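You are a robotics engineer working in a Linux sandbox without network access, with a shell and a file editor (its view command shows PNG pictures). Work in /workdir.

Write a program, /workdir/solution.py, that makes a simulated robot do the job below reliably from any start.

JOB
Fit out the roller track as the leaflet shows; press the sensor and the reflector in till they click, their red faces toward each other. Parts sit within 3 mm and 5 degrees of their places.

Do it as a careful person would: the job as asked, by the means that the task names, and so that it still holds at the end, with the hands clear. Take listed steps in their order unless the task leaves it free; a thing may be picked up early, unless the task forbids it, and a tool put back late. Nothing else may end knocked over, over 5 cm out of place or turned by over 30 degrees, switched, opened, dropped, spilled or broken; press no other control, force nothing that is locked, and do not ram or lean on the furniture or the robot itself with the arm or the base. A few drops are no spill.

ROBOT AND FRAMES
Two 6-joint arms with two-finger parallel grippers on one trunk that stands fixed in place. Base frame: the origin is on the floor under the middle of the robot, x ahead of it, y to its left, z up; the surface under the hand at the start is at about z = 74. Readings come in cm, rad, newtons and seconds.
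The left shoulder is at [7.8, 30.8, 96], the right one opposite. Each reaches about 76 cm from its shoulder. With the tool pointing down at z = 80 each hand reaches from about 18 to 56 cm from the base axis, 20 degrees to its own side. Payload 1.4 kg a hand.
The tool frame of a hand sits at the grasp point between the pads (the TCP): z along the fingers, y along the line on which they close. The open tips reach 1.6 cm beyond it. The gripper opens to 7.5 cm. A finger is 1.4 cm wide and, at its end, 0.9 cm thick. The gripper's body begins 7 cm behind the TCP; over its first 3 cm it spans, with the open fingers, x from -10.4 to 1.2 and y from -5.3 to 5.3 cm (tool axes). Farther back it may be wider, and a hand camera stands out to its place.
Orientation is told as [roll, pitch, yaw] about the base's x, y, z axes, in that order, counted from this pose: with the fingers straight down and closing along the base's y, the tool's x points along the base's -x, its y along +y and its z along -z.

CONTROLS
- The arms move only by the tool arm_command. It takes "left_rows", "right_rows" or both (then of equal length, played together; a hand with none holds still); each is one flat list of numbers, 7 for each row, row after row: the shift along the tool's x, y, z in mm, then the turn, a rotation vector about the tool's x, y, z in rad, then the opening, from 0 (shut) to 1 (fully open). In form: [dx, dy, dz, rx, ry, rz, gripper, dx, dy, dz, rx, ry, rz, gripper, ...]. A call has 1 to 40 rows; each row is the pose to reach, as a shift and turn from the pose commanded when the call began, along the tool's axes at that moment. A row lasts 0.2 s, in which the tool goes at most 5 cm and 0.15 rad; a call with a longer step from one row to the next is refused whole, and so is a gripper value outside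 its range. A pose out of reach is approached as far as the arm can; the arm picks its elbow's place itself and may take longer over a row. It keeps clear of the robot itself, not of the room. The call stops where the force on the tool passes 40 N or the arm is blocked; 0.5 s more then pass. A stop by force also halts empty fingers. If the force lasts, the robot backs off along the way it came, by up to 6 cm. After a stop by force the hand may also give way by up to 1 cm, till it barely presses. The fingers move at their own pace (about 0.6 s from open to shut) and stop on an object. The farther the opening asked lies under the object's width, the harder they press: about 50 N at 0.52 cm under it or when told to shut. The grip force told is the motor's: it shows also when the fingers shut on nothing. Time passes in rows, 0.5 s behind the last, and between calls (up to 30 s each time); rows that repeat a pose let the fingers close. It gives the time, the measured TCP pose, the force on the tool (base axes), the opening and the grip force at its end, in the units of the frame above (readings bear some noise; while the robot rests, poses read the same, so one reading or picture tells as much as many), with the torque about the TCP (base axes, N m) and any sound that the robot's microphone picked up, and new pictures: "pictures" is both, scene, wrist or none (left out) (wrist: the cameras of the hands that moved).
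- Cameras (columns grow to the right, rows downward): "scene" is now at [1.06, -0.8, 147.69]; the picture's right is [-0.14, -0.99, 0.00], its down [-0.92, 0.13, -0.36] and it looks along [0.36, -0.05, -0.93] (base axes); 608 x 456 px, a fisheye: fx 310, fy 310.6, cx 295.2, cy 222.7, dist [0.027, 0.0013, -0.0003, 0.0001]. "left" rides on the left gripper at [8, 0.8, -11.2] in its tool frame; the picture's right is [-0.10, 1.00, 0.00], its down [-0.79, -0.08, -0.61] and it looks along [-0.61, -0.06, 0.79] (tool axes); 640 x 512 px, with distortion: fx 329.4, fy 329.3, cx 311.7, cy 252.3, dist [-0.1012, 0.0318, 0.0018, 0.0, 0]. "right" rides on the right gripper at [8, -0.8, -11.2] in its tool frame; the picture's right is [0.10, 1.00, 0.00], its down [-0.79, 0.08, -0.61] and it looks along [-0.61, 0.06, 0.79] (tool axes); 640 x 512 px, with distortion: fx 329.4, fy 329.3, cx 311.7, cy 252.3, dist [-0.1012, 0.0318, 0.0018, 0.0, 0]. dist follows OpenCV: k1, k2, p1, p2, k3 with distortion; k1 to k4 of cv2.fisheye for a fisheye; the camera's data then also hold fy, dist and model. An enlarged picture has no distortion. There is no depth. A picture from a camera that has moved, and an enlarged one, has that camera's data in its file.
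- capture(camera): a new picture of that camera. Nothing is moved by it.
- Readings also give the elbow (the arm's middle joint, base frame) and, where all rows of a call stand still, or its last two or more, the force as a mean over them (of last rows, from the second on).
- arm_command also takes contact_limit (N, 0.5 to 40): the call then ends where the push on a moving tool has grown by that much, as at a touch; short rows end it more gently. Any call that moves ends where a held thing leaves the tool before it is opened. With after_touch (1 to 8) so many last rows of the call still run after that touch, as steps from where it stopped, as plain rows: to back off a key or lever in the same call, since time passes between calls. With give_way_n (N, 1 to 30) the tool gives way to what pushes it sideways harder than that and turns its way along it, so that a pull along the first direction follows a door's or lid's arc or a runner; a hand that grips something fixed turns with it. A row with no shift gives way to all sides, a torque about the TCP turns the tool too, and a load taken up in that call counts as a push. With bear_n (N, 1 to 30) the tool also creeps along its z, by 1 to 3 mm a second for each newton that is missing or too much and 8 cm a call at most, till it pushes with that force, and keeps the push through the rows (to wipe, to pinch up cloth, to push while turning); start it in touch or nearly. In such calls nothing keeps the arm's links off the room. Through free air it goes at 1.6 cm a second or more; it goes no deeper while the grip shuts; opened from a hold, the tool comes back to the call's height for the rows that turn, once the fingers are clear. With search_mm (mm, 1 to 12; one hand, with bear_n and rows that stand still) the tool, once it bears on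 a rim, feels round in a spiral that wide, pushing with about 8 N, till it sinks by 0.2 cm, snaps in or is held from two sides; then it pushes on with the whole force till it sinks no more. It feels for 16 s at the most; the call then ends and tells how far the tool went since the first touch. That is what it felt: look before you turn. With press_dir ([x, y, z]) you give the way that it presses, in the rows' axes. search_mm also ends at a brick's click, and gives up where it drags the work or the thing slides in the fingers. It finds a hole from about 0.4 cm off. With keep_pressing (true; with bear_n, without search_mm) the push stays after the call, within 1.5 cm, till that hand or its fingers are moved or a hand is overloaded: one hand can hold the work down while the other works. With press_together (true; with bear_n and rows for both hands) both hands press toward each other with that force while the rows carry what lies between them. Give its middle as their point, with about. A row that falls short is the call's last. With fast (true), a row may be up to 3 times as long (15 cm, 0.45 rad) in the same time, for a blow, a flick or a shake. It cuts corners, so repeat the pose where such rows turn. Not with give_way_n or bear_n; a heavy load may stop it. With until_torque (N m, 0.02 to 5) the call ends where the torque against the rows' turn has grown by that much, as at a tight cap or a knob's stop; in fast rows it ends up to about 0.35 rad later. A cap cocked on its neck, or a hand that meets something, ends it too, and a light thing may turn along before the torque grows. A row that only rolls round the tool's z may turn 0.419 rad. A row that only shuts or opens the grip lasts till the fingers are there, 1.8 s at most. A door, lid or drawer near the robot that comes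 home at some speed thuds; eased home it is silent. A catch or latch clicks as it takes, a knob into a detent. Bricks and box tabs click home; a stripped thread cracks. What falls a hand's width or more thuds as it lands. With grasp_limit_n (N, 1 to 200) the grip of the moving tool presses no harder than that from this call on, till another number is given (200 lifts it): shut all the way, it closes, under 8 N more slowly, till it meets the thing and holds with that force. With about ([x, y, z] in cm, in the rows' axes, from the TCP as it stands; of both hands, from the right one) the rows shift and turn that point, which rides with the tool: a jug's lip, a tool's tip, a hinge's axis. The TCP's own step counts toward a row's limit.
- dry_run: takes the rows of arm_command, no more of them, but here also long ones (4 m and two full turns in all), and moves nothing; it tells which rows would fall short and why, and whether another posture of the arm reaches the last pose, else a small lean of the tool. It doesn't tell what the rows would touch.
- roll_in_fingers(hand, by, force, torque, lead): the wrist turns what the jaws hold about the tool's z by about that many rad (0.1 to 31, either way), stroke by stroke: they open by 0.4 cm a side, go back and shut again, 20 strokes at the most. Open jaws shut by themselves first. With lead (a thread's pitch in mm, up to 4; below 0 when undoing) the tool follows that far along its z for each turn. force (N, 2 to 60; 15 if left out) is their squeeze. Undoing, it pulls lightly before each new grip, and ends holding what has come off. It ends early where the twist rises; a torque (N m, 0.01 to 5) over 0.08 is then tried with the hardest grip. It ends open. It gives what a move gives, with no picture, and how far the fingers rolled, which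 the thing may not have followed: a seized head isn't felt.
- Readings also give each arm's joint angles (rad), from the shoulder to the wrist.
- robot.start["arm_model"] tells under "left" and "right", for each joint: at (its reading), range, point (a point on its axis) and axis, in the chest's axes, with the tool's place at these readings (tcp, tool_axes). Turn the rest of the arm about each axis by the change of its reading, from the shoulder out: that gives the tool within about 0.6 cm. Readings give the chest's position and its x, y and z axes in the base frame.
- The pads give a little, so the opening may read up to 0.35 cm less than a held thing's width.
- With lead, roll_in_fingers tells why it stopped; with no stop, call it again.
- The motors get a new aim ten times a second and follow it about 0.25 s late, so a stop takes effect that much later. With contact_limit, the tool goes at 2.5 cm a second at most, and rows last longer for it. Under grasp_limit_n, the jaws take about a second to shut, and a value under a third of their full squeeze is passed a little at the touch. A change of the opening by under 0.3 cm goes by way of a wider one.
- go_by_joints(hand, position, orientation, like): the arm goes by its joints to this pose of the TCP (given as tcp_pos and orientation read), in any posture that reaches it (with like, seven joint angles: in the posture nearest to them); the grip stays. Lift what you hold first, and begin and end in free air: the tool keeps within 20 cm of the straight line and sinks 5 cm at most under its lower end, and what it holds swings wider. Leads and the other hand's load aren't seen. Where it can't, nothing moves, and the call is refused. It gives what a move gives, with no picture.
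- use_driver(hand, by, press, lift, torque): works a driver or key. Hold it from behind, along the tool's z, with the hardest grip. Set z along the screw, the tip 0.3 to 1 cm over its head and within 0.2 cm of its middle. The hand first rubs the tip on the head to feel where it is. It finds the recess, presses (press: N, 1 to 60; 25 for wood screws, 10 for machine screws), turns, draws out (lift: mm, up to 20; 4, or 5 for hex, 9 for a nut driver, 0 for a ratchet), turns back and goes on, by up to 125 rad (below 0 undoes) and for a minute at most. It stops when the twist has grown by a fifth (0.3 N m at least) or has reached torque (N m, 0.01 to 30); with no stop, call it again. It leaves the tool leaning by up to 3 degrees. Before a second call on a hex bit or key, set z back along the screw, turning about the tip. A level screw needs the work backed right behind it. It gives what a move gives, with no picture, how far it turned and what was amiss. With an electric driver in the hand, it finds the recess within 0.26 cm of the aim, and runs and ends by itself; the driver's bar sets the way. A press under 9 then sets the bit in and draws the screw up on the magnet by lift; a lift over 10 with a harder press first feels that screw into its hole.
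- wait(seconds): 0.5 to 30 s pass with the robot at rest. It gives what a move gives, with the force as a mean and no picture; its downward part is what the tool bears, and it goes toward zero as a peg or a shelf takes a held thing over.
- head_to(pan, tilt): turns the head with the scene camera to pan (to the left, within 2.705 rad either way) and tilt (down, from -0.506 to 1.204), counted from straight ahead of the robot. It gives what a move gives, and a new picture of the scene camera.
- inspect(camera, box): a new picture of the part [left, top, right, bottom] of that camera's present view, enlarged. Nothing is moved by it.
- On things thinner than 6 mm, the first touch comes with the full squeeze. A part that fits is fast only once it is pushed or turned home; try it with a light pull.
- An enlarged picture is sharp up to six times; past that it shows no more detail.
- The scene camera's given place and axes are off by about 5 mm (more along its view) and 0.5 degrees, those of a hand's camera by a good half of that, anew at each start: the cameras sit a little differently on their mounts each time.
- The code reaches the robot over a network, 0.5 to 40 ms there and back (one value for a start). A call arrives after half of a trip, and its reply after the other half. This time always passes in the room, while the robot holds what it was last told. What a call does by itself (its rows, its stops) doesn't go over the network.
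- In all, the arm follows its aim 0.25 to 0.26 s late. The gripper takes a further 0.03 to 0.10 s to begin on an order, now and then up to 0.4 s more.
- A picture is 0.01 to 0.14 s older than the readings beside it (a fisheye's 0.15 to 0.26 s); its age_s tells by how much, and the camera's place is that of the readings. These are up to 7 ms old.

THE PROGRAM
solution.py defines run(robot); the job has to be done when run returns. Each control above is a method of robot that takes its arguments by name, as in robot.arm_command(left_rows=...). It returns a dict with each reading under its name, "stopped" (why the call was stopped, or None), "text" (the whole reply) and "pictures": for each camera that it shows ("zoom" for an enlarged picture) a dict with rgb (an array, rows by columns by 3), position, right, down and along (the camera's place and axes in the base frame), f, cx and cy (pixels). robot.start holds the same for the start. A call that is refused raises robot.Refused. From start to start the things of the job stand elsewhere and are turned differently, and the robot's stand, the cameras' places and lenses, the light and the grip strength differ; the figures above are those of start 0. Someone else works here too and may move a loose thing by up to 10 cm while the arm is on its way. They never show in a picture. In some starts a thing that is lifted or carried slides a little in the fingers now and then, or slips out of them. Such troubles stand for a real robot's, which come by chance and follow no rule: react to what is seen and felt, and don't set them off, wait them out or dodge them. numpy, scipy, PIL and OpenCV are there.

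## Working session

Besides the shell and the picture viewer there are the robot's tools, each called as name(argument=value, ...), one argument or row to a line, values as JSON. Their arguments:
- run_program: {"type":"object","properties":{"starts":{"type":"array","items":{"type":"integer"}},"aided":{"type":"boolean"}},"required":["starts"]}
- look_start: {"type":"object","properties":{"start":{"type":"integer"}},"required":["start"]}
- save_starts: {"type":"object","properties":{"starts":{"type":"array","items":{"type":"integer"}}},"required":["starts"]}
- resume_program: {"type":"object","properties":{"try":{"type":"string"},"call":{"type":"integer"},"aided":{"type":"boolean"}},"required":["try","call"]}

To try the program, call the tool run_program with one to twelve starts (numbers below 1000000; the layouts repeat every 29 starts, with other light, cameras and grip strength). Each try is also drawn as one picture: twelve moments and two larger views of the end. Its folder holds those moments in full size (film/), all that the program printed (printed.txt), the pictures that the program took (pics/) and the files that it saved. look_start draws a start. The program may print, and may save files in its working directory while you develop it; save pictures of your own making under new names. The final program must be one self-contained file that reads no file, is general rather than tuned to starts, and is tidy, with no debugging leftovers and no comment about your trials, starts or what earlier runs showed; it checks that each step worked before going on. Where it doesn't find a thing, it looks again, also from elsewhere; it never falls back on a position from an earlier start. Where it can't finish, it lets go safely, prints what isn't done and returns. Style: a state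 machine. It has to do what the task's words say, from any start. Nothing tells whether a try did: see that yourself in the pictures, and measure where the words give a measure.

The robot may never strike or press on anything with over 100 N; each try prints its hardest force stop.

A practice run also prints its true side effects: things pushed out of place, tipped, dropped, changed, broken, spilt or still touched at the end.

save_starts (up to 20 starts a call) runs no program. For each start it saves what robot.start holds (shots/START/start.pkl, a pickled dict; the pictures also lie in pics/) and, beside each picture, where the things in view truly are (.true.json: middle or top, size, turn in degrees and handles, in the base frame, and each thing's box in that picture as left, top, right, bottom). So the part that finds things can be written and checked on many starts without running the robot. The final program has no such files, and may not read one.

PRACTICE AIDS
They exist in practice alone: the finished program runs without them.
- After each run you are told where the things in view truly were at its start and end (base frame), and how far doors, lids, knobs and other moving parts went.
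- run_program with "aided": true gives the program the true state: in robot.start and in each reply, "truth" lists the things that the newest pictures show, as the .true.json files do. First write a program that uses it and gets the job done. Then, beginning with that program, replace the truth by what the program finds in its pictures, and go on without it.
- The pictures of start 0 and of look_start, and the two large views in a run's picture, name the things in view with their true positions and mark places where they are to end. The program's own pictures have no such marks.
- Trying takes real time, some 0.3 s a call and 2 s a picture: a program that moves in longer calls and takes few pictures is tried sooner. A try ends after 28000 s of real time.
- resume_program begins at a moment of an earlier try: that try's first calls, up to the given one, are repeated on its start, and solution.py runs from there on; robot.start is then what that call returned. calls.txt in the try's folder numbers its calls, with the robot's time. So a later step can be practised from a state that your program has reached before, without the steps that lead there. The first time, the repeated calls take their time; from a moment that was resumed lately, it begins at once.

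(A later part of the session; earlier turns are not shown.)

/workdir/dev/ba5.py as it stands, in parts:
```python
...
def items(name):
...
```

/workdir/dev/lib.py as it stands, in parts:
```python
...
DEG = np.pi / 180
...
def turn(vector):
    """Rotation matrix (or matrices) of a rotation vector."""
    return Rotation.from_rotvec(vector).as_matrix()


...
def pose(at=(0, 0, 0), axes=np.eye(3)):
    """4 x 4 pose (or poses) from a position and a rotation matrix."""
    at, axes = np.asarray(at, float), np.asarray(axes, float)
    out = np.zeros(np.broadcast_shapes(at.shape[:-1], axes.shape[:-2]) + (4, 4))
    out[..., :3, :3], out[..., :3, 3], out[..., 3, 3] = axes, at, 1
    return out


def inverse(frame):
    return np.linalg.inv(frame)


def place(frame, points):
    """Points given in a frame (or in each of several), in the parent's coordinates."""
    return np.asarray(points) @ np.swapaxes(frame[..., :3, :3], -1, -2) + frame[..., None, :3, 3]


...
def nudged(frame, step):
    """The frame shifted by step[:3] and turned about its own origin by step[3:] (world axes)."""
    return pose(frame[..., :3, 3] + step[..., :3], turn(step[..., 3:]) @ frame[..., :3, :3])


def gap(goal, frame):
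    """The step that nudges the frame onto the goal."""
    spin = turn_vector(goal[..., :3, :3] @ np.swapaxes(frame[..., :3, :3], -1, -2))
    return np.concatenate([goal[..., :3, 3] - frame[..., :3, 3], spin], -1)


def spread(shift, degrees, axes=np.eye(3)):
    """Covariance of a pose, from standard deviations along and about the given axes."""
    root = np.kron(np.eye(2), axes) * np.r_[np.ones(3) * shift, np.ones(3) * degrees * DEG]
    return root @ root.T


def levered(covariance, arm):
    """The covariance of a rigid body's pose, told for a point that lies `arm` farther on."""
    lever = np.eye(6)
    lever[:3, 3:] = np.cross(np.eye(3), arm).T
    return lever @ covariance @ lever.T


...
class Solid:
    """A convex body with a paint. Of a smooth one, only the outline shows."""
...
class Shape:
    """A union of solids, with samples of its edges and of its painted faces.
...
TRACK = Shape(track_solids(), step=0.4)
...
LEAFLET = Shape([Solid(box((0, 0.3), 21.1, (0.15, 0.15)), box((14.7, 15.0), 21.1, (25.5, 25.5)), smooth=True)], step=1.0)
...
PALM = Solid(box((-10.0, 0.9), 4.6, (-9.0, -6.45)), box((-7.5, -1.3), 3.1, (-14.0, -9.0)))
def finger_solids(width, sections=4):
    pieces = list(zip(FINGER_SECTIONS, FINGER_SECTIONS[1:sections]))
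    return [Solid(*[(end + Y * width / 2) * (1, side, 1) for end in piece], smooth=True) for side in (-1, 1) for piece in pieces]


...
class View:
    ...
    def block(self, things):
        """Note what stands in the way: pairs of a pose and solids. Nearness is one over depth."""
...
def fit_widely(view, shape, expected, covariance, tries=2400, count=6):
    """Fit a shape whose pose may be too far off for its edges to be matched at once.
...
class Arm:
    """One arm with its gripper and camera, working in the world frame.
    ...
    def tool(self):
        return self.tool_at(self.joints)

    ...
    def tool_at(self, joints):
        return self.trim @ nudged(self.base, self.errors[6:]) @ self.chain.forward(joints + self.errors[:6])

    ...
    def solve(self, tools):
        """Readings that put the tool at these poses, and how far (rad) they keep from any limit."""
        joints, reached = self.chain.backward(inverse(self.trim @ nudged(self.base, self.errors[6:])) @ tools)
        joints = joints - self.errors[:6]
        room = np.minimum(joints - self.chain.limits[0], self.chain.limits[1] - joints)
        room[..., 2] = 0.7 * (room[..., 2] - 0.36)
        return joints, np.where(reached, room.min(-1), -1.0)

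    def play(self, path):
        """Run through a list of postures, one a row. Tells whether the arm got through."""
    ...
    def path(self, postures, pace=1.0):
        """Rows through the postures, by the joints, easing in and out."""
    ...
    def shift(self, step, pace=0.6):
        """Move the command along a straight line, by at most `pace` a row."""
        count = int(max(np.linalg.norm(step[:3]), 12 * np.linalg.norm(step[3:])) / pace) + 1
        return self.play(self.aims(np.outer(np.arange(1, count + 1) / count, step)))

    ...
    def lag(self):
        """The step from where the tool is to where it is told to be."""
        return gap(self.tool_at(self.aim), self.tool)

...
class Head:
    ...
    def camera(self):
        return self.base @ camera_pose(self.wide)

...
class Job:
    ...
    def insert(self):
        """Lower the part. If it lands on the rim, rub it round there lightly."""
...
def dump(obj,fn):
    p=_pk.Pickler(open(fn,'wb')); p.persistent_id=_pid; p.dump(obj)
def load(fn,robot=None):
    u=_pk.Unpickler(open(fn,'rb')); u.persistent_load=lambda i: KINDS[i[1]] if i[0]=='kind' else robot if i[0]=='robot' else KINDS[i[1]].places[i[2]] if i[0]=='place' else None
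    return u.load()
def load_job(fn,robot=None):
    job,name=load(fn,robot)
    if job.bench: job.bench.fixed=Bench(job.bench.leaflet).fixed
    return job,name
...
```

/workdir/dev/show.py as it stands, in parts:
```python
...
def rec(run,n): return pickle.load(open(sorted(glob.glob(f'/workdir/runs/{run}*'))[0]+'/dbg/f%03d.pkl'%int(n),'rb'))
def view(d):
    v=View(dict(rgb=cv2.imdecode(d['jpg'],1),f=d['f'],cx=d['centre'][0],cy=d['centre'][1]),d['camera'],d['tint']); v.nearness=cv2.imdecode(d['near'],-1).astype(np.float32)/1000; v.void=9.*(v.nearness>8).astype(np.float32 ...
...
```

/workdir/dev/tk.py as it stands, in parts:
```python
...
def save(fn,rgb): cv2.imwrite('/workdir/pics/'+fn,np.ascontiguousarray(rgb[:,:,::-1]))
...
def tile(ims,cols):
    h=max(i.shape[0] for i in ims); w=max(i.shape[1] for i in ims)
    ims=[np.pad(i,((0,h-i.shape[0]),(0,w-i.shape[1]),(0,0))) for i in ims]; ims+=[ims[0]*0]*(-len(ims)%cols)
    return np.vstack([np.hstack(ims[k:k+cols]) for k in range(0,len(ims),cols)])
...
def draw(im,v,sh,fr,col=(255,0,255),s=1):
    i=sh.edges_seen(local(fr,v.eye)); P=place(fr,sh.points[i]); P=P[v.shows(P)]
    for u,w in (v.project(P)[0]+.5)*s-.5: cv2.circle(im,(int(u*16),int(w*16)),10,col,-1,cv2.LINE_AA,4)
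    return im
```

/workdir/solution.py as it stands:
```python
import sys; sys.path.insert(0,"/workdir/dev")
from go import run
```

View /workdir/pics/show.png

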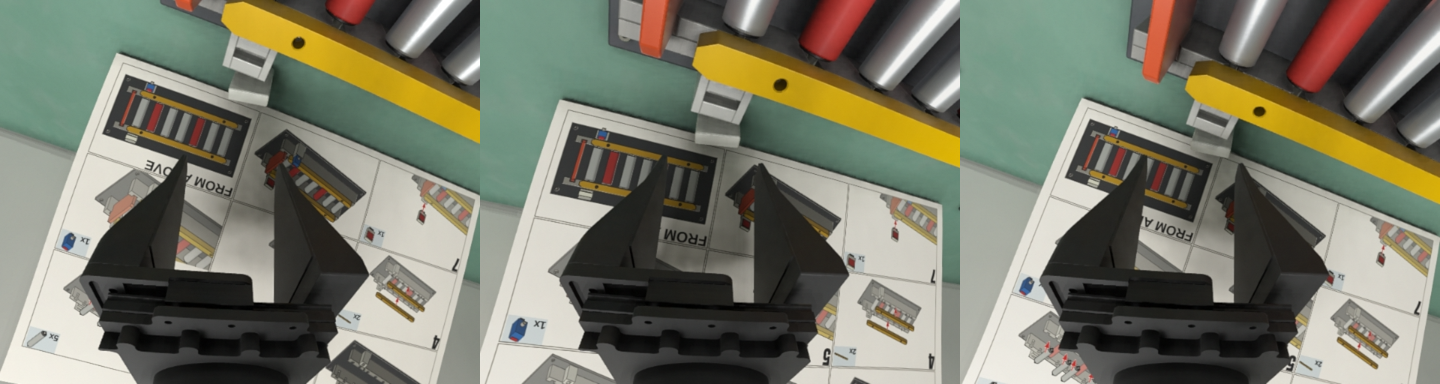

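```bash
cd /workdir; cat src/10_geometry.py src/20_shapes.py; cat dev/tk.py | head -40
```

```text
"""Fits out the roller track: rollers, side guides, end stop, sensor and reflector.

The head camera finds the track and the loose parts. The track then serves as the world frame
(origin under its middle, on the bench; x across it, y along it, z up) and as the target on which
the arms are calibrated. Every part is measured again by the hand's camera before it is gripped,
while it is held over its place, and after it has been let go. Lengths are in cm, angles in rad.
"""
import collections
import functools
import itertools
import re

import cv2
import numpy as np
from scipy.spatial import ConvexHull
from scipy.spatial.transform import Rotation

# ---------------------------------------------------------------------------------- geometry

DEG = np.pi / 180
X, Y, Z = np.eye(3)
TOOL_DOWN = np.diag([-1.0, 1.0, -1.0])


def turn(vector):
    """Rotation matrix (or matrices) of a rotation vector."""
    return Rotation.from_rotvec(vector).as_matrix()


def turn_vector(matrix):
    return Rotation.from_matrix(matrix).as_rotvec()


def pose(at=(0, 0, 0), axes=np.eye(3)):
    """4 x 4 pose (or poses) from a position and a rotation matrix."""
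    at, axes = np.asarray(at, float), np.asarray(axes, float)
    out = np.zeros(np.broadcast_shapes(at.shape[:-1], axes.shape[:-2]) + (4, 4))
    out[..., :3, :3], out[..., :3, 3], out[..., 3, 3] = axes, at, 1
    return out


def inverse(frame):
    return np.linalg.inv(frame)


def place(frame, points):
    """Points given in a frame (or in each of several), in the parent's coordinates."""
    return np.asarray(points) @ np.swapaxes(frame[..., :3, :3], -1, -2) + frame[..., None, :3, 3]


def local(frame, point):
    return (point - frame[:3, 3]) @ frame[:3, :3]


def raised(frame, height):
    return pose(np.multiply.outer(height, Z)) @ frame


def nudged(frame, step):
    """The frame shifted by step[:3] and turned about its own origin by step[3:] (world axes)."""
    return pose(frame[..., :3, 3] + step[..., :3], turn(step[..., 3:]) @ frame[..., :3, :3])


def gap(goal, frame):
    """The step that nudges the frame onto the goal."""
    spin = turn_vector(goal[..., :3, :3] @ np.swapaxes(frame[..., :3, :3], -1, -2))
    return np.concatenate([goal[..., :3, 3] - frame[..., :3, 3], spin], -1)


def spread(shift, degrees, axes=np.eye(3)):
    """Covariance of a pose, from standard deviations along and about the given axes."""
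    root = np.kron(np.eye(2), axes) * np.r_[np.ones(3) * shift, np.ones(3) * degrees * DEG]
    return root @ root.T


def levered(covariance, arm):
    """The covariance of a rigid body's pose, told for a point that lies `arm` farther on."""
    lever = np.eye(6)
    lever[:3, 3:] = np.cross(np.eye(3), arm).T
    return lever @ covariance @ lever.T


def unit(vector):
    return vector / (np.linalg.norm(vector, axis=-1, keepdims=True) + 1e-12)


def angle_about(axis, start, end):
    """The turn about the axis that takes one direction to another."""
    return np.arctan2(np.cross(start, end) @ axis, end @ start - (start @ axis) * (end @ axis))


def span(low, high, step):
    """Evenly spaced values from low to high, both included, at most `step` apart."""
    return np.linspace(low, high, int(np.ceil(abs(high - low) / step - 1e-9)) + 1)


def lattice(xs, ys, zs):
    return np.stack(np.meshgrid(xs, ys, zs, indexing="ij"), -1).reshape(-1, 3).astype(float)


# ------------------------------------------------------------------------------------ shapes


class Solid:
    """A convex body with a paint. Of a smooth one, only the outline shows."""

    def __init__(self, *corners, paint=None, smooth=False):
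        self.corners, self.paint, self.smooth = np.vstack(corners).astype(float), paint, smooth
        self.hull, self.centre = ConvexHull(self.corners), self.corners.mean(0)
        self.radius = np.linalg.norm(self.corners - self.centre, axis=1).max()
        distinct = np.unique(np.round(self.hull.equations, 5), axis=0, return_index=True)[1]
        self.normals, self.offsets = self.hull.equations[distinct, :3], self.hull.equations[distinct, 3]

    def holds(self, points):
        return (points @ self.normals.T + self.offsets).max(-1) < 0

    def hides(self, eye, points):
        """Which of the points lie behind this body, seen from the eye."""
        start = self.normals @ eye + self.offsets + 0.03
        end = points @ self.normals.T + self.offsets + 0.03
        cross = start / np.where(np.abs(start - end) < 1e-9, 1e-9, start - end)
        enters = np.where((start > 0) & (end <= 0), cross, 0).max(1)
        leaves = np.where((start <= 0) & (end > 0), cross, 1).min(1)
        return (enters < leaves) & ~((start > 0) & (end > 0)).any(1)

    def edge_samples(self, step):
        """Rows of point, direction, the two faces' normals, weight and sharpness, along all edges."""
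        rows, planes = [], self.hull.equations[:, :3]
        for face, triangle in enumerate(self.hull.simplices):
            for corner, other in enumerate(self.hull.neighbors[face]):
                if other > face and planes[face] @ planes[other] < 0.9999:
                    a, b = self.corners[np.delete(triangle, corner)]
                    length = np.linalg.norm(b - a)
                    count = max(1, round(length / step))
                    sharp = planes[face] @ planes[other] < 0.85 and not self.smooth
                    rest = np.r_[(b - a) / length, planes[face], planes[other], min(1, length / step), sharp]
                    rows += [np.r_[a + (b - a) * (k + 0.5) / count, rest] for k in range(count)]
        return np.array(rows)

    def face_samples(self, step):
        """Rows of point and normal, spread evenly over the faces."""
        triangles = self.corners[self.hull.simplices]
        sides = triangles[:, 1:] - triangles[:, :1]
        areas = np.cumsum(np.linalg.norm(np.cross(sides[:, 0], sides[:, 1]), axis=1)) / 2
        count = int(areas[-1] / step**2) + 24
        face = np.searchsorted(areas, (np.arange(count) + 0.5) / count * areas[-1])
        mix = np.outer(np.arange(count) + 0.5, [0.754878, 0.569840]) % 1
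        mix = np.where(mix.sum(1, keepdims=True) > 1, 1 - mix, mix)
        points = triangles[face, 0] + (mix[:, :, None] * sides[face]).sum(1)
        return np.c_[points, self.hull.equations[face, :3]]


class Shape:
    """A union of solids, with samples of its edges and of its painted faces.

    Edges along the axes in `emphasis` count for more, where they are short but needed.
    """

    def __init__(self, solids, step=0.3, emphasis=(0, 0, 0)):
        self.solids, self.step = solids, step
        self.corners = np.vstack([solid.corners for solid in solids])
        edges, faces, paints = [], [np.zeros((0, 6))], []
        for solid in solids:
            rows = solid.edge_samples(step)
            point, left, right = rows[:, :3], rows[:, 6:9], rows[:, 9:12]
            a, b, c = (self.holds(point + 0.02 * way, solid) for way in (left - right, right - left, left + right))
            edges.append(rows[(~a & ~b & ~c) | ((a ^ b) & c)])
            if solid.paint:
                rows = solid.face_samples(1.5 * step)
                faces.append(rows[~self.holds(rows[:, :3] + 0.03 * rows[:, 3:], solid)])
                paints += [solid.paint] * len(faces[-1])
        edges, faces = np.vstack(edges), np.vstack(faces)
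        self.points, self.directions, self.lefts, self.rights = (edges[:, k:k + 3] for k in (0, 3, 6, 9))
        self.weights, self.creases = edges[:, 12] * (1 + np.abs(self.directions) @ emphasis), edges[:, 13] > 0
        self.spots, self.spot_normals, self.paints = faces[:, :3], faces[:, 3:], np.array(paints)

    def holds(self, points, but=None):
        inside = np.zeros(len(points), bool)
        for solid in self.solids:
            if solid is not but:
                inside |= solid.holds(points)
        return inside

    def unhidden(self, eye, points, picked):
        index = np.nonzero(picked)[0]
        sights = unit(points[index] - eye)
        for solid in self.solids:
            toward = solid.centre - eye
            near = np.nonzero(toward @ toward - (sights @ toward) ** 2 < solid.radius**2)[0]
            if len(near):
                hidden = near[solid.hides(eye, points[index[near]])]
                index, sights = np.delete(index, hidden), np.delete(sights, hidden, 0)
        return index

    def edges_seen(self, eye):
        sight = unit(eye - self.points)
        a, b = (self.lefts * sight).sum(1), (self.rights * sight).sum(1)
        return self.unhidden(eye, self.points, ((a > 0) ^ (b > 0)) | ((a > 0.15) & (b > 0.15) & self.creases))

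    def spots_seen(self, eye):
        return self.unhidden(eye, self.spots, (self.spot_normals * unit(eye - self.spots)).sum(1) > 0.3)


def box(x, y, z):
    """Corners of a box; each argument is a range, or half a length about zero."""
    return lattice(*[(-side, side) if np.isscalar(side) else side for side in (x, y, z)])


def ring(centre, radius, axis=2, count=16):
    angles = np.arange(count) * 2 * np.pi / count
    flat = np.c_[np.cos(angles), np.sin(angles), np.zeros(count)]
    return np.asarray(centre) + radius * np.roll(flat, axis + 1, axis=1)


def rod(profile, paint, z=0.0, count=16):
    """A round body along x, from pairs of x and radius."""
    return Solid(*[ring((x, 0, z), radius, 0, count) for x, radius in profile], paint=paint, smooth=True)


BENCH_HEIGHT = 74.0
RAIL_TOP = 5.5
NOTCHES = [13.3 - 4 * k for k in range(7)]
STOP_SLOT, SOCKET_Y, SOCKET_X, POST_TOP = -14.3, -10.7, 7.4, 6.2
SENSOR_HOLDER, REFLECTOR_HOLDER = (-3.98, -38.55, 1.79), (1.34, -38.55, 1.79)


def socket_solids(mouth, height, ends, half_x, half_y):
    """A post with a square hole in its top."""
    boxes = [box(ends, (side * half_y, side * 1.39), (-height, 0)) for side in (-1, 1)]
    boxes += [box(wall, half_y, (-height, 0)) for wall in ((ends[0], -half_x), (half_x, ends[1]))]
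    return [Solid(corners + mouth) for corners in boxes + [box(half_x, half_y, (-height, -1.1))]]


def track_solids():
    solids = [Solid(box(8.77, 18.26, (0, 0.8)))]
    cuts = [(y, 0.36, 1.33) for y in NOTCHES] + [(STOP_SLOT, 0.455, 2.75)]
    highs, lows = [16.3] + [y - half for y, half, _ in cuts], [y + half for y, half, _ in cuts] + [-16.3]
    for side in (-1, 1):
        teeth = (side * 4.41, side * 5.24)
        solids.append(Solid(box((side * 5.24, side * 5.99), 16.3, (0.8, RAIL_TOP))))
        for low, high in zip(lows, highs):
            crown = (low + 0.18 * (low > -16), high - 0.18 * (high < 16))
            solids.append(Solid(box(teeth, (low, high), (0.8, 5.28)), box(teeth, crown, (5.4, RAIL_TOP))))
        solids += [Solid(box(teeth, (y - half, y + half), (0.8, RAIL_TOP - depth))) for y, half, depth in cuts]
        for y in (11.3, -8.7):
            levels = ((RAIL_TOP, 0.245), (6.48, 0.245), (6.68, 0.1))
            solids.append(Solid(*[ring((side * 5.2, y, z), radius) for z, radius in levels]))
        solids += [Solid(*[ring((side * 7.6, y, z), 0.42) for z in (0.8, 1.17)]) for y in (-17.1, 17.1)]
    return (solids + socket_solids((-SOCKET_X, SOCKET_Y, POST_TOP), 5.4, (-1.09, 1.29), 0.55, 0.56)
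            + socket_solids((SOCKET_X, SOCKET_Y, POST_TOP), 5.4, (-1.11, 1.1), 0.28, 0.955))


def fixture_solids():
    """The roller tray and the holder strip, which are bolted to the bench beside the track."""
    solids = [Solid(box((-10.5, 14.45), (23.3, 43.25), (0, 0.6))), Solid(box((-7.97, 16.93), (-41.07, -35.94), (0, 0.6)))]
    solids += [Solid(box(0.37, 0.17, (0.6, 1.0)) + at) for at in lattice([-7.5, -0.9, 4.9, 11.5], 24.9 + 2.4 * np.arange(8), [0])]
    solids += socket_solids(SENSOR_HOLDER, 1.19, (-1.09, 1.09), 0.59, 0.59) + socket_solids(REFLECTOR_HOLDER, 1.19, (-1.09, 1.09), 0.32, 0.99)
    solids += [Solid(box(0.56, 0.33, (0.6, 1.72)) + at) for at in lattice([6.66, 13.47], [-39.39, -37.72], [0])]
    return solids + [Solid(*[ring((x, y, z), 0.42) for z in (0.6, 0.97)]) for x, y in ((2, 28.5), (2, 38.1), (-6.9, -38.5), (15.9, -38.5))]


TRACK = Shape(track_solids(), step=0.4)
FIXTURES = Shape(TRACK.solids + fixture_solids(), step=0.4)
PALLET = [Solid(box((-9.1, 15.3), (51.4, 80), (0, 1.25))), Solid(box((-3.0, 10), (52.5, 54.5), (0, 5.5))), Solid(box((-8.5, 14.5), (54.5, 80), (0, 4.0)))]
NEXT_BENCH = [Solid(box((-35, 45), (-75, -53), (0, 5.5)))]
LEAFLET = Shape([Solid(box((0, 0.3), 21.1, (0.15, 0.15)), box((14.7, 15.0), 21.1, (25.5, 25.5)), smooth=True)], step=1.0)
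LEAFLET_BULK = [Solid(box((-0.1, 20), 21.2, (0, 0)), box((14.5, 20), 21.2, (26.5, 26.5)))]
BENCH_X, BENCH_Y = (-15.1, 40.0), (-48.5, 62.0)
BENCH_TOP = Shape([Solid(box((-15.1, 60), (-48.5, 90), (-3, 0)))], step=1.0)
TRACK_BULK = ([Solid(box((side * 4.41, side * 5.99), 16.3, (0, RAIL_TOP))) for side in (-1, 1)]
              + [Solid(box((side * 6.1, side * 8.5), (SOCKET_Y - 1.39, SOCKET_Y + 1.39), (0, POST_TOP))) for side in (-1, 1)])


def roller_shape(paint):
    solids = [rod([(-4.0, 1.05), (-3.95, 1.1), (3.95, 1.1), (4.0, 1.05)], paint, count=32)]
    for end in (-1, 1):
        solids += [rod([(end * 4.0, 0.935), (end * 4.13, 0.935), (end * 4.18, 0.885)], "black", count=24),
                   rod([(end * 4.18, 0.3), (end * 5.03, 0.3), (end * 5.08, 0.25)], None, count=12)]
    return Shape(solids)


def guide_shape():
    body = Solid(box(0.805, 13.25, 0.9), box(0.36, 13.95, 0.9), paint="yellow")
    holes = [Solid(*[ring((0, y, z), 0.29) for z in (-0.925, 0.925)], paint="dark") for y in (-10, 10)]
    return Shape([body] + holes, emphasis=X)


def stop_shape():
    return Shape([Solid(box(5.1, 0.39, (-3.0, 2.47)), box(4.56, 0.39, (3.05, 3.05)), paint="orange")], emphasis=3 * Y)


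def sensor_shape():
    return Shape([Solid(box(0.985, 0.96, (0, 3.29)), paint="blue"),
                  Solid(box((0.41, 1.05), 0.7, (1.0, 3.41)), paint="glass"),
                  Solid(box(0.48, 0.48, (-1.0, 0)), paint="dark"),
                  rod([(-1.8, 0.38), (-0.9, 0.38)], None, z=1.13)], step=0.2)


def reflector_shape():
    return Shape([Solid(box(0.5, 1.485, (0, 3.85)), paint="white"),
                  Solid(box((-0.57, -0.4), 1.185, (1.13, 3.55)), paint="glass", smooth=True),
                  Solid(box(0.22, 0.87, (-0.95, 0)), paint="dark")], step=0.2)


# The gripper in its tool frame. A finger is given with its inner face at y = 0.
FINGER_SECTIONS = [box((-0.52, 0.68), (0.0, 0.27), (1.6, 1.6)), box((-2.63, 0.66), (0.03, 0.75), (-1.02, -1.02)),
                   box((-5.42, 0.70), (0.33, 1.94), (-4.0, -4.0)), box((-9.5, 0.7), (0.3, 2.4), (-5.3, -7.0))]
PALM = Solid(box((-10.0, 0.9), 4.6, (-9.0, -6.45)), box((-7.5, -1.3), 3.1, (-14.0, -9.0)))


def finger_solids(width, sections=4):
    pieces = list(zip(FINGER_SECTIONS, FINGER_SECTIONS[1:sections]))
    return [Solid(*[(end + Y * width / 2) * (1, side, 1) for end in piece], smooth=True) for side in (-1, 1) for piece in pieces]


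import os; os.environ["OMP_NUM_THREADS"]=os.environ["OPENBLAS_NUM_THREADS"]="1"
import sys; sys.path.insert(0,'/workdir/dev')
from lib import *
cv2.setNumThreads(1)
import pickle,glob,time
np.set_printoptions(precision=2,suppress=True,linewidth=170)
def save(fn,rgb): cv2.imwrite('/workdir/pics/'+fn,np.ascontiguousarray(rgb[:,:,::-1]))
def data(s): return pickle.load(open(sorted(glob.glob(f'/workdir/runs/01[23]_start{s}/D.pkl'))[-1],'rb'))
def tile(ims,cols):
    h=max(i.shape[0] for i in ims); w=max(i.shape[1] for i in ims)
    ims=[np.pad(i,((0,h-i.shape[0]),(0,w-i.shape[1]),(0,0))) for i in ims]; ims+=[ims[0]*0]*(-len(ims)%cols)
    return np.vstack([np.hstack(ims[k:k+cols]) for k in range(0,len(ims),cols)])
def ortho(views,z,x0,x1,y0,y1,s):
    P=lattice(np.arange(x1,x0,-1/s),np.arange(y1,y0,-1/s),[z]).reshape(len(np.arange(x1,x0,-1/s)),-1,3); out=np.zeros(P.shape,np.uint8)
    for v in views:
        uv=v.project(P)[0]; ok=sample(v.void,uv,cv2.INTER_NEAREST,9)==0; out[ok]=sample(v.rgb,uv)[ok]
    return out
def draw(im,v,sh,fr,col=(255,0,255),s=1):
    i=sh.edges_seen(local(fr,v.eye)); P=place(fr,sh.points[i]); P=P[v.shows(P)]
    for u,w in (v.project(P)[0]+.5)*s-.5: cv2.circle(im,(int(u*16),int(w*16)),10,col,-1,cv2.LINE_AA,4)
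    return im
```

```bash
cd /workdir/dev; cat > /tmp/q.py <<'E'
import sys; sys.path.insert(0,'/workdir/dev')
from tk import *
from show import rec, view
job,_=load_job('/workdir/runs/024_start8/dbg/s0533_grasp.pkl')
arm=job.arms[1]
sol=list(TRACK.solids)
for p in job.bench.parts:
    if p.seat is not None: sol+=[Solid(place(p.pose,s.corners),smooth=s.smooth) for s in p.kind.shape.solids]
sol+=[Solid(place(job.bench.leaflet,s.corners),smooth=True) for s in LEAFLET.solids]
t=time.time(); S=Shape(sol,step=.4); print(time.time()-t,len(S.points))
ims=[]
for n in (178,180,182):
    d=rec('024_start8',n); v=view(d); tool=v.camera@inverse(arm.mount)
    v.block([(tool,finger_solids(5.61)+[PALM])])
    best=None
    for pitch in (-12,-8,-4,0,4,8,12):
      for dz in (-3,0,3):
        W=inverse(nudged(tool,np.r_[0,0,dz,0,pitch*DEG,0])@inverse(tool))
        f=fit_widely(v,S,W,levered(spread(1,2.5),-tool[:3,3]),1500,3)
        if best is None or f.merit>best.merit: best=f
    true=inverse(best.pose)@tool
    print(n,best.edges,best.share,'read',tool[:3,3],tool[:3,2],'true',true[:3,3],true[:3,2],'gap',gap(true,tool)*[1,1,1,57,57,57], 'joints',arm.solve(true)[0]/DEG,arm.solve(tool)[0]/DEG)
    ims.append(cv2.resize(draw(v.rgb.copy(),v,S,best.pose),(490,400)))
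save('show.png',tile(ims,3))
E
python /tmp/q.py
```

```text
0.7977573871612549 12118
178 0.6894740916401987 0.27097309949001247 read [11.15 -9.46 11.91] [ 0.32 -0.1  -0.94] true [11.41 -9.34 12.44] [ 0.34 -0.09 -0.94] gap [ 0.26  0.12  0.53  0.83 -0.87  0.29] joints [ 18.86  63.76  34.41  68.   101.68   3.59] [ 18.99  64.72  33.68  68.91 102.28   3.85]
180 0.6256342669343234 0.34269201637340035 read [  8.86 -10.74   5.91] [ 0.1  0.  -1. ] true [11.15 -9.99  8.68] [ 0.21  0.04 -0.98] gap [ 2.29  0.75  2.77  2.   -6.35  0.2 ] joints [15.28 77.77 14.2  79.28 91.54  1.98] [15.25 79.84 16.49 81.61 91.79  2.07]
182 0.6721090030641077 0.3426378667612656 read [11.18 -9.93 11.63] [ 0.33 -0.1  -0.94] true [  9.43 -10.6    9.91] [ 0.27 -0.12 -0.96] gap [-1.76 -0.67 -1.71 -0.75  3.53  0.14] joints [ 18.34  61.59  44.04  65.09 101.79   3.1 ] [ 18.55  63.6   36.55  67.01 102.28   3.35]
```

View /workdir/pics/show.png

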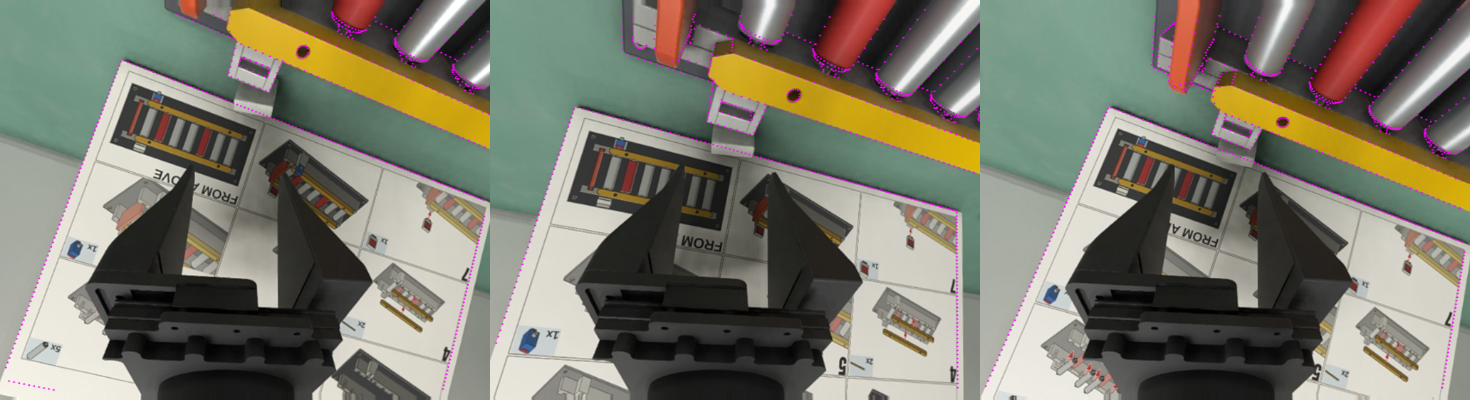

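```bash
cd /workdir/dev; cat > loc_stats.py <<'E'
from tk import *
import re
rows=[]
for d in sorted(sum((glob.glob(f'/workdir/runs/{r}*') for r in sys.argv[1:]),[])):
    calls={}; f=open(d+'/dbg/calls.pkl','rb')
    while 1:
        try: c=pickle.load(f); calls[c[0]]=c
        except EOFError: break
    last={}; st=''
    for l in open(d+'/log.txt'):
        if l.startswith('=='): st=l.split()[1]
        m=re.match(r'  c(\d+) (.) n(\d+) .*at\[(.*?)\] lag\[(.*?)\]',l)
        if m: cur=(int(m[1]),int(m[3]),m[4],m[5])
        m=re.match(r'  f(\d+) locate e(\S+) p\S+ s(\S+) at\[(.*?)\]\[(.*?)\]',l)
        if m and st!='calibrate':
            c=calls[cur[0]]; W=pose(np.array(m[4].split(),float),turn(np.array(m[5].split(),float)*DEG)); at=np.array(cur[2].split(),float)
            off=np.linalg.norm(place(inverse(W),at[None])[0]-at)
            rows.append((d[-10:],m[1],st,float(m[2]),float(m[3]),off,c[3][2]/DEG,np.abs(c[2]-c[3]).max()/DEG,cur[1],cur[3]))
j=np.array([r[6] for r in rows]); e=np.array([r[3] for r in rows]); o=np.array([r[5] for r in rows]); lg=np.array([r[7] for r in rows])
for a,b in ((0,25),(25,32),(32,40),(40,50),(50,65),(65,90),(90,180)):
    k=(j>=a)&(j<b); print(a,b,k.sum(),'edges<.5: %d'%(e[k]<.5).sum(),'off p50 %.2f p90 %.2f'%tuple(np.percentile(o[k],[50,90])) if k.any() else '', 'lag p50 %.2f p90 %.2f'%tuple(np.percentile(lg[k],[50,90])) if k.any() else '')
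for r in rows:
    if r[3]<.5 or r[5]>.6 or r[6]<36: print('%s f%s %-9s e%.2f s%.2f off %.2f j3 %.0f jlag %.1f n%d lag[%s]'%r)
E
python loc_stats.py 021 024
```

```text
0 25 1 edges<.5: 1 off p50 0.25 p90 0.25 lag p50 2.30 p90 2.30
25 32 5 edges<.5: 1 off p50 0.29 p90 0.85 lag p50 0.69 p90 1.29
32 40 8 edges<.5: 2 off p50 0.27 p90 0.51 lag p50 0.87 p90 1.41
40 50 61 edges<.5: 5 off p50 0.10 p90 0.27 lag p50 0.62 p90 1.31
50 65 179 edges<.5: 12 off p50 0.09 p90 0.23 lag p50 0.63 p90 1.42
65 90 210 edges<.5: 3 off p50 0.10 p90 0.21 lag p50 0.58 p90 1.28
90 180 254 edges<.5: 3 off p50 0.09 p90 0.20 lag p50 0.51 p90 1.60
021_start1 f131 approach  e0.00 s0.00 off 0.00 j3 46 jlag 0.7 n12 lag[-0.00 0.12 -0.26]
021_start1 f133 grasp     e0.00 s0.00 off 0.00 j3 47 jlag 0.7 n6 lag[0.03 0.19 -0.35]
021_start1 f220 grasp     e0.49 s0.19 off 0.05 j3 110 jlag 0.5 n6 lag[-0.07 0.11 -0.23]
021_start1 f222 align     e0.46 s0.19 off 0.21 j3 110 jlag 0.4 n3 lag[-0.04 -0.06 -0.20]
21_start10 f026 approach  e0.47 s0.35 off 0.66 j3 29 jlag 0.7 n3 lag[-0.03 -0.24 0.09]
21_start10 f028 grasp     e0.60 s0.29 off 0.29 j3 29 jlag 0.8 n5 lag[-0.10 -0.29 -0.11]
21_start10 f054 check     e0.60 s0.30 off 0.12 j3 32 jlag 0.6 n13 lag[-0.13 0.05 -0.22]
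021_start5 f020 align     e0.00 s0.00 off 0.00 j3 57 jlag 0.5 n4 lag[0.02 0.11 -0.19]
021_start5 f022 align     e0.41 s0.01 off 0.13 j3 58 jlag 0.6 n4 lag[0.26 0.11 -0.03]
021_start5 f024 check     e0.00 s0.00 off 0.00 j3 54 jlag 0.5 n13 lag[0.14 -0.02 0.48]
021_start5 f032 align     e0.47 s0.04 off 0.61 j3 92 jlag 0.4 n4 lag[0.12 0.10 -0.04]
021_start5 f034 check     e0.00 s0.00 off 0.00 j3 89 jlag 0.4 n13 lag[0.17 0.08 0.52]
021_start5 f077 approach  e0.00 s0.00 off 0.00 j3 52 jlag 0.4 n18 lag[-0.03 -0.11 -0.14]
021_start5 f081 grasp     e0.00 s0.00 off 0.00 j3 56 jlag 0.4 n6 lag[-0.11 -0.06 -0.44]
021_start5 f104 approach  e0.00 s0.00 off 0.00 j3 55 jlag 0.4 n20 lag[-0.16 0.29 -0.05]
021_start5 f106 grasp     e0.00 s0.00 off 0.00 j3 58 jlag 0.6 n5 lag[-0.17 0.18 -0.45]
024_start1 f120 approach  e0.00 s0.00 off 0.00 j3 46 jlag 0.9 n16 lag[-0.08 0.11 -0.17]
024_start1 f122 grasp     e0.00 s0.00 off 0.00 j3 49 jlag 1.8 n5 lag[0.15 0.19 -0.35]
024_start1 f194 align     e0.48 s0.05 off 0.12 j3 51 jlag 0.9 n2 lag[-0.13 0.16 0.01]
024_start1 f196 insert    e0.38 s0.04 off 0.13 j3 55 jlag 1.1 n5 lag[0.10 0.05 -0.82]
24_start12 f026 approach  e0.48 s0.02 off 0.73 j3 75 jlag 0.3 n24 lag[-0.07 -0.30 -0.22]
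24_start12 f030 grasp     e0.43 s0.04 off 0.52 j3 78 jlag 0.3 n6 lag[-0.06 -0.08 -0.33]
24_start12 f034 approach  e0.62 s0.04 off 0.90 j3 44 jlag 0.5 n11 lag[-0.12 0.10 -0.31]
24_start12 f166 approach  e0.43 s0.02 off 0.36 j3 44 jlag 1.3 n11 lag[0.05 -0.28 -0.11]
024_start8 f093 approach  e0.64 s0.34 off 0.98 j3 27 jlag 1.6 n3 lag[0.17 -0.09 -0.42]
024_start8 f095 approach  e0.11 s0.33 off 0.62 j3 53 jlag 0.9 n6 lag[0.39 0.44 1.25]
024_start8 f100 approach  e0.68 s0.30 off 0.25 j3 28 jlag 0.6 n17 lag[-0.14 0.16 -0.11]
024_start8 f178 approach  e0.37 s0.03 off 0.49 j3 34 jlag 1.4 n9 lag[-0.17 -0.45 -0.72]
024_start8 f180 grasp     e0.15 s0.05 off 0.25 j3 16 jlag 2.3 n7 lag[0.42 0.00 0.17]
024_start8 f182 approach  e0.21 s0.07 off 0.57 j3 37 jlag 1.5 n4 lag[-0.20 0.02 -0.44]
024_start9 f117 approach  e0.00 s0.00 off 0.00 j3 54 jlag 0.6 n17 lag[0.00 -0.38 -0.31]
024_start9 f119 grasp     e0.39 s0.01 off 0.24 j3 55 jlag 0.6 n6 lag[-0.07 -0.55 -0.42]
```

```bash
cd /workdir/dev; sed -n 419,470p ../runs/024_start8/log.txt | cut -c1-170; cat > /tmp/q.py <<'E'
import sys; sys.path.insert(0,'/workdir/dev')
from tk import *
f=open('/workdir/runs/024_start8/dbg/calls.pkl','rb')
while 1:
    try: c=pickle.load(f)
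    except EOFError: break
    if 268<=c[0]<=275: print(c[0],c[1],(c[2]/DEG).round(1),(c[3]/DEG).round(1),c[4],c[5])
E
python /tmp/q.py; python show.py 024_start8 93 95 100 -s490
```

```text
  MOVE steel roller right from [2.6 20.4 1.1] to [0.0 -10.7 4.5] cost 14.8 tilt 38/37 spin -6 pad [0.0 0.0] depth 1.75 gap 0.25/0.50
== approach call 268 t 481 real 399
  c269 l n22  at[-40.78 62.65 25.47] lag[-0.17 -0.27 -0.05] w3.22 F[1 2 -0] 
  c270 r n30  at[0.62 20.82 9.10] lag[-0.02 0.05 -0.20] w2.72 F[6 9 0] 
  c271 r n3  at[1.24 20.96 7.83] lag[0.17 -0.09 -0.42] w2.72 F[2 4 1] 
  f093 locate e0.64 p1.00 s0.34 at[0.65 0.41 0.42][0.4 -0.0 -0.2] sd[0.021 0.006 0.015]
  f094 part steel roller e0.68 p0.98 s1.00 at[2.63 20.48 1.08][0.0 -0.1 17.2] sd[0.058 0.019 0.043]
  # PRECAUTION ('new grip', <lib.Part object at 0x7fe11f1cbe30>)
== choose call 272 t 512 real 411
  MOVE steel roller right from [2.6 20.5 1.1] to [0.0 -10.7 4.5] cost 16.2 tilt 45/45 spin 0 pad [1.6 0.0] depth 1.55 gap 0.25/0.50
== approach call 272 t 512 real 430
  c273 r n6  at[2.71 20.18 7.95] lag[0.39 0.44 1.25] w2.72 F[-1 -1 -1] 
  f095 locate e0.11 p1.00 s0.33 at[0.11 -0.25 0.56][-0.1 -0.4 -0.3] sd[0.074 0.024 0.045]
  f096 part steel roller e0.12 p0.94 s0.82 at[2.34 19.68 0.89][-0.1 0.1 21.1] sd[0.204 0.084 0.114]
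  # SETBACK the steel roller is not where it was seen
== survey call 274 t 531 real 440
  c275 r n30  at[-40.54 -51.34 25.71] lag[-0.02 0.21 0.08] w2.72 F[0 3 -1] 
  f097 survey sid [13.7 -32.5 1.0] m0.80; sid [2.2 -25.1 1.0] m0.74; end [10.0 -38.5 5.0] m0.67; sen [-6.1 -30.4 2.6] m0.61; ste [2.6 20.5 1.1] m0.44
== calibrate call 284 t 542 real 473
== look_around call 284 t 542 real 473
  c285 r n32  at[7.89 -8.85 14.82] lag[0.08 0.18 -0.21] w7.51 F[-4 -2 -1] 
  f098 locate e0.79 p1.00 s0.36 at[0.10 -0.09 -0.03][-0.3 -0.3 0.2] sd[0.011 0.008 0.021]
  f099 survey sid [13.7 -32.5 1.0] m0.80; sid [2.2 -25.1 1.0] m0.74; end [10.0 -38.5 5.0] m0.67; sen [-6.1 -30.4 2.6] m0.61; ste [2.6 20.5 1.1] m0.44; ref [11.0 -9.7 2.9]
== choose call 286 t 570 real 485
  MOVE steel roller right from [2.6 20.5 1.1] to [0.0 -10.7 4.5] cost 11.6 tilt 37/37 spin -6 pad [-1.7 0.0] depth 1.75 gap 1.30/0.50
== approach call 286 t 570 real 505
  c287 r n17  at[-0.13 20.50 9.57] lag[-0.14 0.16 -0.11] w4.79 F[-5 -8 -1] 
  f100 locate e0.68 p1.00 s0.30 at[-0.15 0.17 -0.08][0.0 0.3 0.2] sd[0.023 0.007 0.017]
  f101 part steel roller e0.66 p0.98 s1.00 at[2.63 20.48 1.06][0.0 -0.1 17.1] sd[0.053 0.019 0.048]
  # PRECAUTION ('new grip', <lib.Part object at 0x7fe11efaf310>)
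== choose call 288 t 595 real 515
  MOVE steel roller right from [2.6 20.5 1.1] to [0.0 -10.7 4.5] cost 14.2 tilt 38/37 spin -6 pad [0.0 0.0] depth 1.75 gap 0.80/0.50
== approach call 288 t 595 real 532
  # SETBACK the hand does not get to the steel roller
== choose call 288 t 595 real 532
  MOVE steel roller right from [2.6 20.5 1.1] to [0.0 -10.7 4.5] cost 16.2 tilt 45/45 spin 0 pad [1.6 0.0] depth 1.55 gap 0.25/0.50
== approach call 288 t 595 real 558
  c289 r n5  at[2.76 20.29 9.70] lag[0.33 0.34 1.00] w2.70 F[7 10 0] 
  c290 r n3  at[3.04 20.68 9.60] lag[0.05 -0.06 -0.40] w2.70 F[-3 -4 0] 
  f102 locate e0.66 p1.00 s0.28 at[0.05 0.05 0.01][0.2 0.2 -0.1] sd[0.034 0.010 0.019]
  f103 part steel roller e0.61 p1.00 s0.60 at[2.64 20.49 1.06][0.0 -0.1 17.1] sd[0.063 0.025 0.047]
== grasp call 291 t 628 real 571
  c292 r n6  at[3.04 20.70 5.09] lag[0.17 -0.10 -0.32] w2.70 F[-8 -11 3] 
  f104 locate e0.68 p1.00 s0.36 at[-0.07 0.02 -0.04][-0.1 -0.1 0.0] sd[0.028 0.007 0.015]
  f105 part steel roller e0.72 p0.98 s1.00 at[2.62 20.49 1.08][0.0 -0.0 17.1] sd[0.047 0.019 0.027]
  c294 r n6  at[3.33 20.64 4.63] lag[-0.02 -0.08 -0.41] w2.70 F[6 9 -2] 
  c295 r n6  at[3.22 20.71 4.20] lag[-0.02 -0.14 -0.58] w2.70 F[-0 0 2] 
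  c296 r n6  at[3.26 20.62 3.54] lag[-0.10 -0.09 -0.52] w2.70 F[-0 0 2] 
  c297 r n2  at[3.13 20.58 3.15] lag[-0.05 -0.02 -0.30] w2.70 F[-3 -3 1] 
  c298 r n6  at[3.12 20.53 2.82] lag[-0.02 0.07 -0.26] w2.70 F[-2 -3 1] 
  c299 r n6  at[3.13 20.61 2.53] lag[-0.02 0.06 -0.28] w2.70 F[-2 1 0] 
  c300 r n6  at[3.10 20.62 2.18] lag[0.02 0.08 -0.22] w2.70 F[-2 -3 1] 
269 left [-91.7   2.9  97.4  77.3  90.    0. ] [-91.2   3.2  96.9  77.2  90.3   0.6] [0.8, 2.4, -0.4] [0.02, -0.01, 0.03]
270 right [ 53.   72.9  28.7  52.8 116.2  25.9] [ 53.   72.3  29.5  52.5 116.2  25.9] [6.3, 8.7, 0.0] [-0.08, 0.03, -0.08]
271 right [ 52.4  76.5  25.   52.7 115.9  25.3] [ 52.6  75.2  26.7  52.  116.1  25.3] [2.4, 3.9, 0.9] [-0.05, 0.05, -0.04]
273 right [ 50.1  62.2  52.1  28.9 113.3  23.9] [ 50.2  62.9  53.   29.  113.7  24.2] [-1.1, -0.7, -0.9] [-0.01, -0.01, -0.02]
275 right [-91.7   2.9  97.4  77.3  90.    0. ] [-91.6   3.   97.4  76.9  90.   -0.2] [0.0, 2.6, -1.2] [-0.05, 0.01, 0.0]
```

View /workdir/pics/show.png

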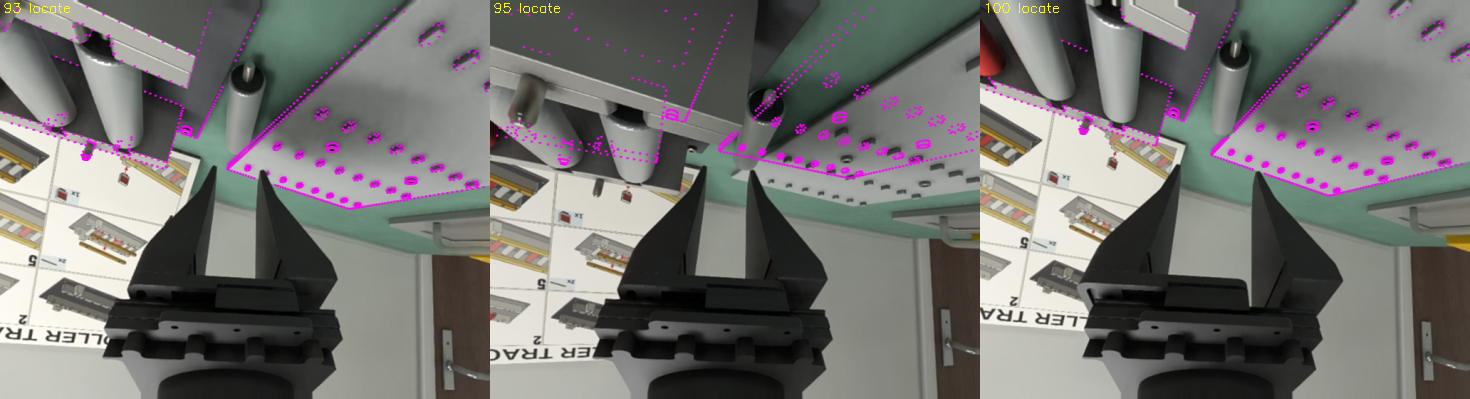

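```bash
cd /workdir; cat build.py dev/go.py; cat > dev/ring.py <<'E'
from lib import *
import pickle,time
def run(robot):
    out=[]
    arms=[Arm(robot,s) for s in ('left','right')]
    for a in arms: a.play(a.path([a.aim,a.PARKED]))
    a=arms[1]; up=np.array([0,-12,0,0,0,0])
    def go(q): a.play(a.path([a.aim,(np.array(q)+up)*DEG]))
    def burst(name):
        for k in range(14):
            r=robot.capture(camera='right'); p=r['pictures']['right']
            out.append((name,r.get('t'),p['rgb'],{k:v for k,v in p.items() if k!='rgb'},r.get('right_tcp_pos'),r.get('right_joint angles')))
            time.sleep(0.07 if k<9 else 0.5)
    try:
        go([20,40,80,50,90,0]); go([52.4,76.5,25,52.7,115.9,25.3]); robot.wait(seconds=3)
        go([50.1,62.2,52.1,28.9,113.3,23.9]); burst('A')
        go([18.7,64.8,35.1,68.3,102.7,3.7]); robot.wait(seconds=3)
        q=(np.array([15,80.7,14.2,82,91.5,1.9])+up)*DEG
        a.shift(gap(a.tool_at(q),a.tool_at(a.aim)),0.8); burst('B')
        go([14.3,68.3,25.5,83.1,91.4,1.2]); go([18.7,64.8,35.1,68.3,102.7,3.7]); burst('C')
    finally: pickle.dump(out,open('ring.pkl','wb'))
E
python build.py ring; cat solution.py
```

```text
import glob,sys,re
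final=len(sys.argv)>1 and sys.argv[1]=='final'
txt=''.join(open(f).read() for f in sorted(glob.glob('/workdir/src/[0-9]*.py')))
if final:
    txt=''.join(l for l in txt.splitlines(True) if not l.rstrip().endswith('# DEV')).rstrip()+'\n'
    open('/workdir/solution.py','w').write(txt)
else:
    open('/workdir/dev/lib.py','w').write(txt+'\n'+open('/workdir/src/devlog.py').read())
    if len(sys.argv)>1: open('/workdir/solution.py','w').write('import sys; sys.path.insert(0,"/workdir/dev")\nfrom %s import run\n'%sys.argv[1])
import lib,traceback,json,os,glob
def run(robot):
    cfg=json.load(open('/workdir/dev/cfg.json')); L=lib.LOG; L.skip=[lib.KINDS[i] for i in cfg.get('skip',[])]
    robot=L.begin(robot); lib.cv2.setNumThreads(1); L.w("env "+str({k:v for k,v in os.environ.items() if "THREAD" in k}))
    try:
        if cfg.get('resume'):
            fn=glob.glob('/workdir/runs/%s*/dbg/s%04d_%s*.pkl'%tuple(cfg['resume']))[0]; job,name=lib.load_job(fn,robot); L.calls=cfg['resume'][1]
            job.work(getattr(job,name))
        else: lib.run(robot)
    except Exception: L.w(traceback.format_exc()); print(traceback.format_exc()[-600:])
import sys; sys.path.insert(0,"/workdir/dev")
from ring import run
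```

run_program(
  starts=[8],
)

```text
start 8: the program ran to its end; ended at 41 s after 53 calls; force stops 0; side effects: none; picture: runs/025_start8/film.png
truly, at the start (base frame, cm): steel roller middle [34.1, 11.3, 75.1], turned 2.0 degrees; steel roller middle [37.1, 41.4, 75.1], turned 88.0 degrees; brake roller middle [63.5, 22.1, 75.1], turned -134.0 degrees; steel roller middle [47.7, 37.8, 75.6], turned 9.0 degrees; steel roller middle [53.4, 25.5, 75.7], turned -17.0 degrees; brake roller middle [43.1, -6.9, 75.9], turned 171.0 degrees; steel roller middle [47.3, 14.2, 75.1], turned 107.0 degrees; side guide middle [47.0, -31.4, 74.9], turned 0.0 degrees; side guide middle [58.5, -38.8, 74.9], turned -8.0 degrees; end stop middle [54.7, -44.8, 77.6], turned -90.0 degrees; light sensor middle [38.5, -36.4, 76.1], turned -170.0 degrees; reflector middle [55.8, -16.1, 76.4], turned 101.0 degrees; blanking block middle [28.5, -70.0, 75.7], turned -90.0 degrees; solenoid valve middle [18.5, -70.0, 76.3], turned -90.0 degrees; solenoid valve middle [38.5, -74.0, 76.3], turned -90.0 degrees; solenoid valve middle [28.5, -78.0, 76.3], turned -90.0 degrees
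truly, at the end (base frame, cm): steel roller middle [34.1, 11.3, 75.1], turned 2.0 degrees; steel roller middle [37.1, 41.4, 75.1], turned 88.0 degrees; brake roller middle [63.5, 22.1, 75.1], turned -134.0 degrees; steel roller middle [47.7, 37.8, 75.6], turned 9.0 degrees; steel roller middle [53.4, 25.5, 75.7], turned -17.0 degrees; brake roller middle [43.1, -6.9, 75.9], turned 171.0 degrees; steel roller middle [47.3, 14.2, 75.1], turned 107.0 degrees; side guide middle [47.0, -31.4, 74.9], turned 0.0 degrees; side guide middle [58.5, -38.8, 74.9], turned -8.0 degrees; end stop middle [54.7, -44.8, 77.6], turned -90.0 degrees; light sensor middle [38.5, -36.4, 76.1], turned -170.0 degrees; reflector middle [55.8, -16.1, 76.4], turned 101.0 degrees; leaflet middle [68.6, -7.5, 87.3], turned -90.0 degrees; pallet box middle [40.5, 55.8, 75.8], turned -90.0 degrees; pallet box middle [40.5, 61.0, 75.8], turned -90.0 degrees; pallet box middle [40.5, 50.6, 75.8], turned -90.0 degrees
```

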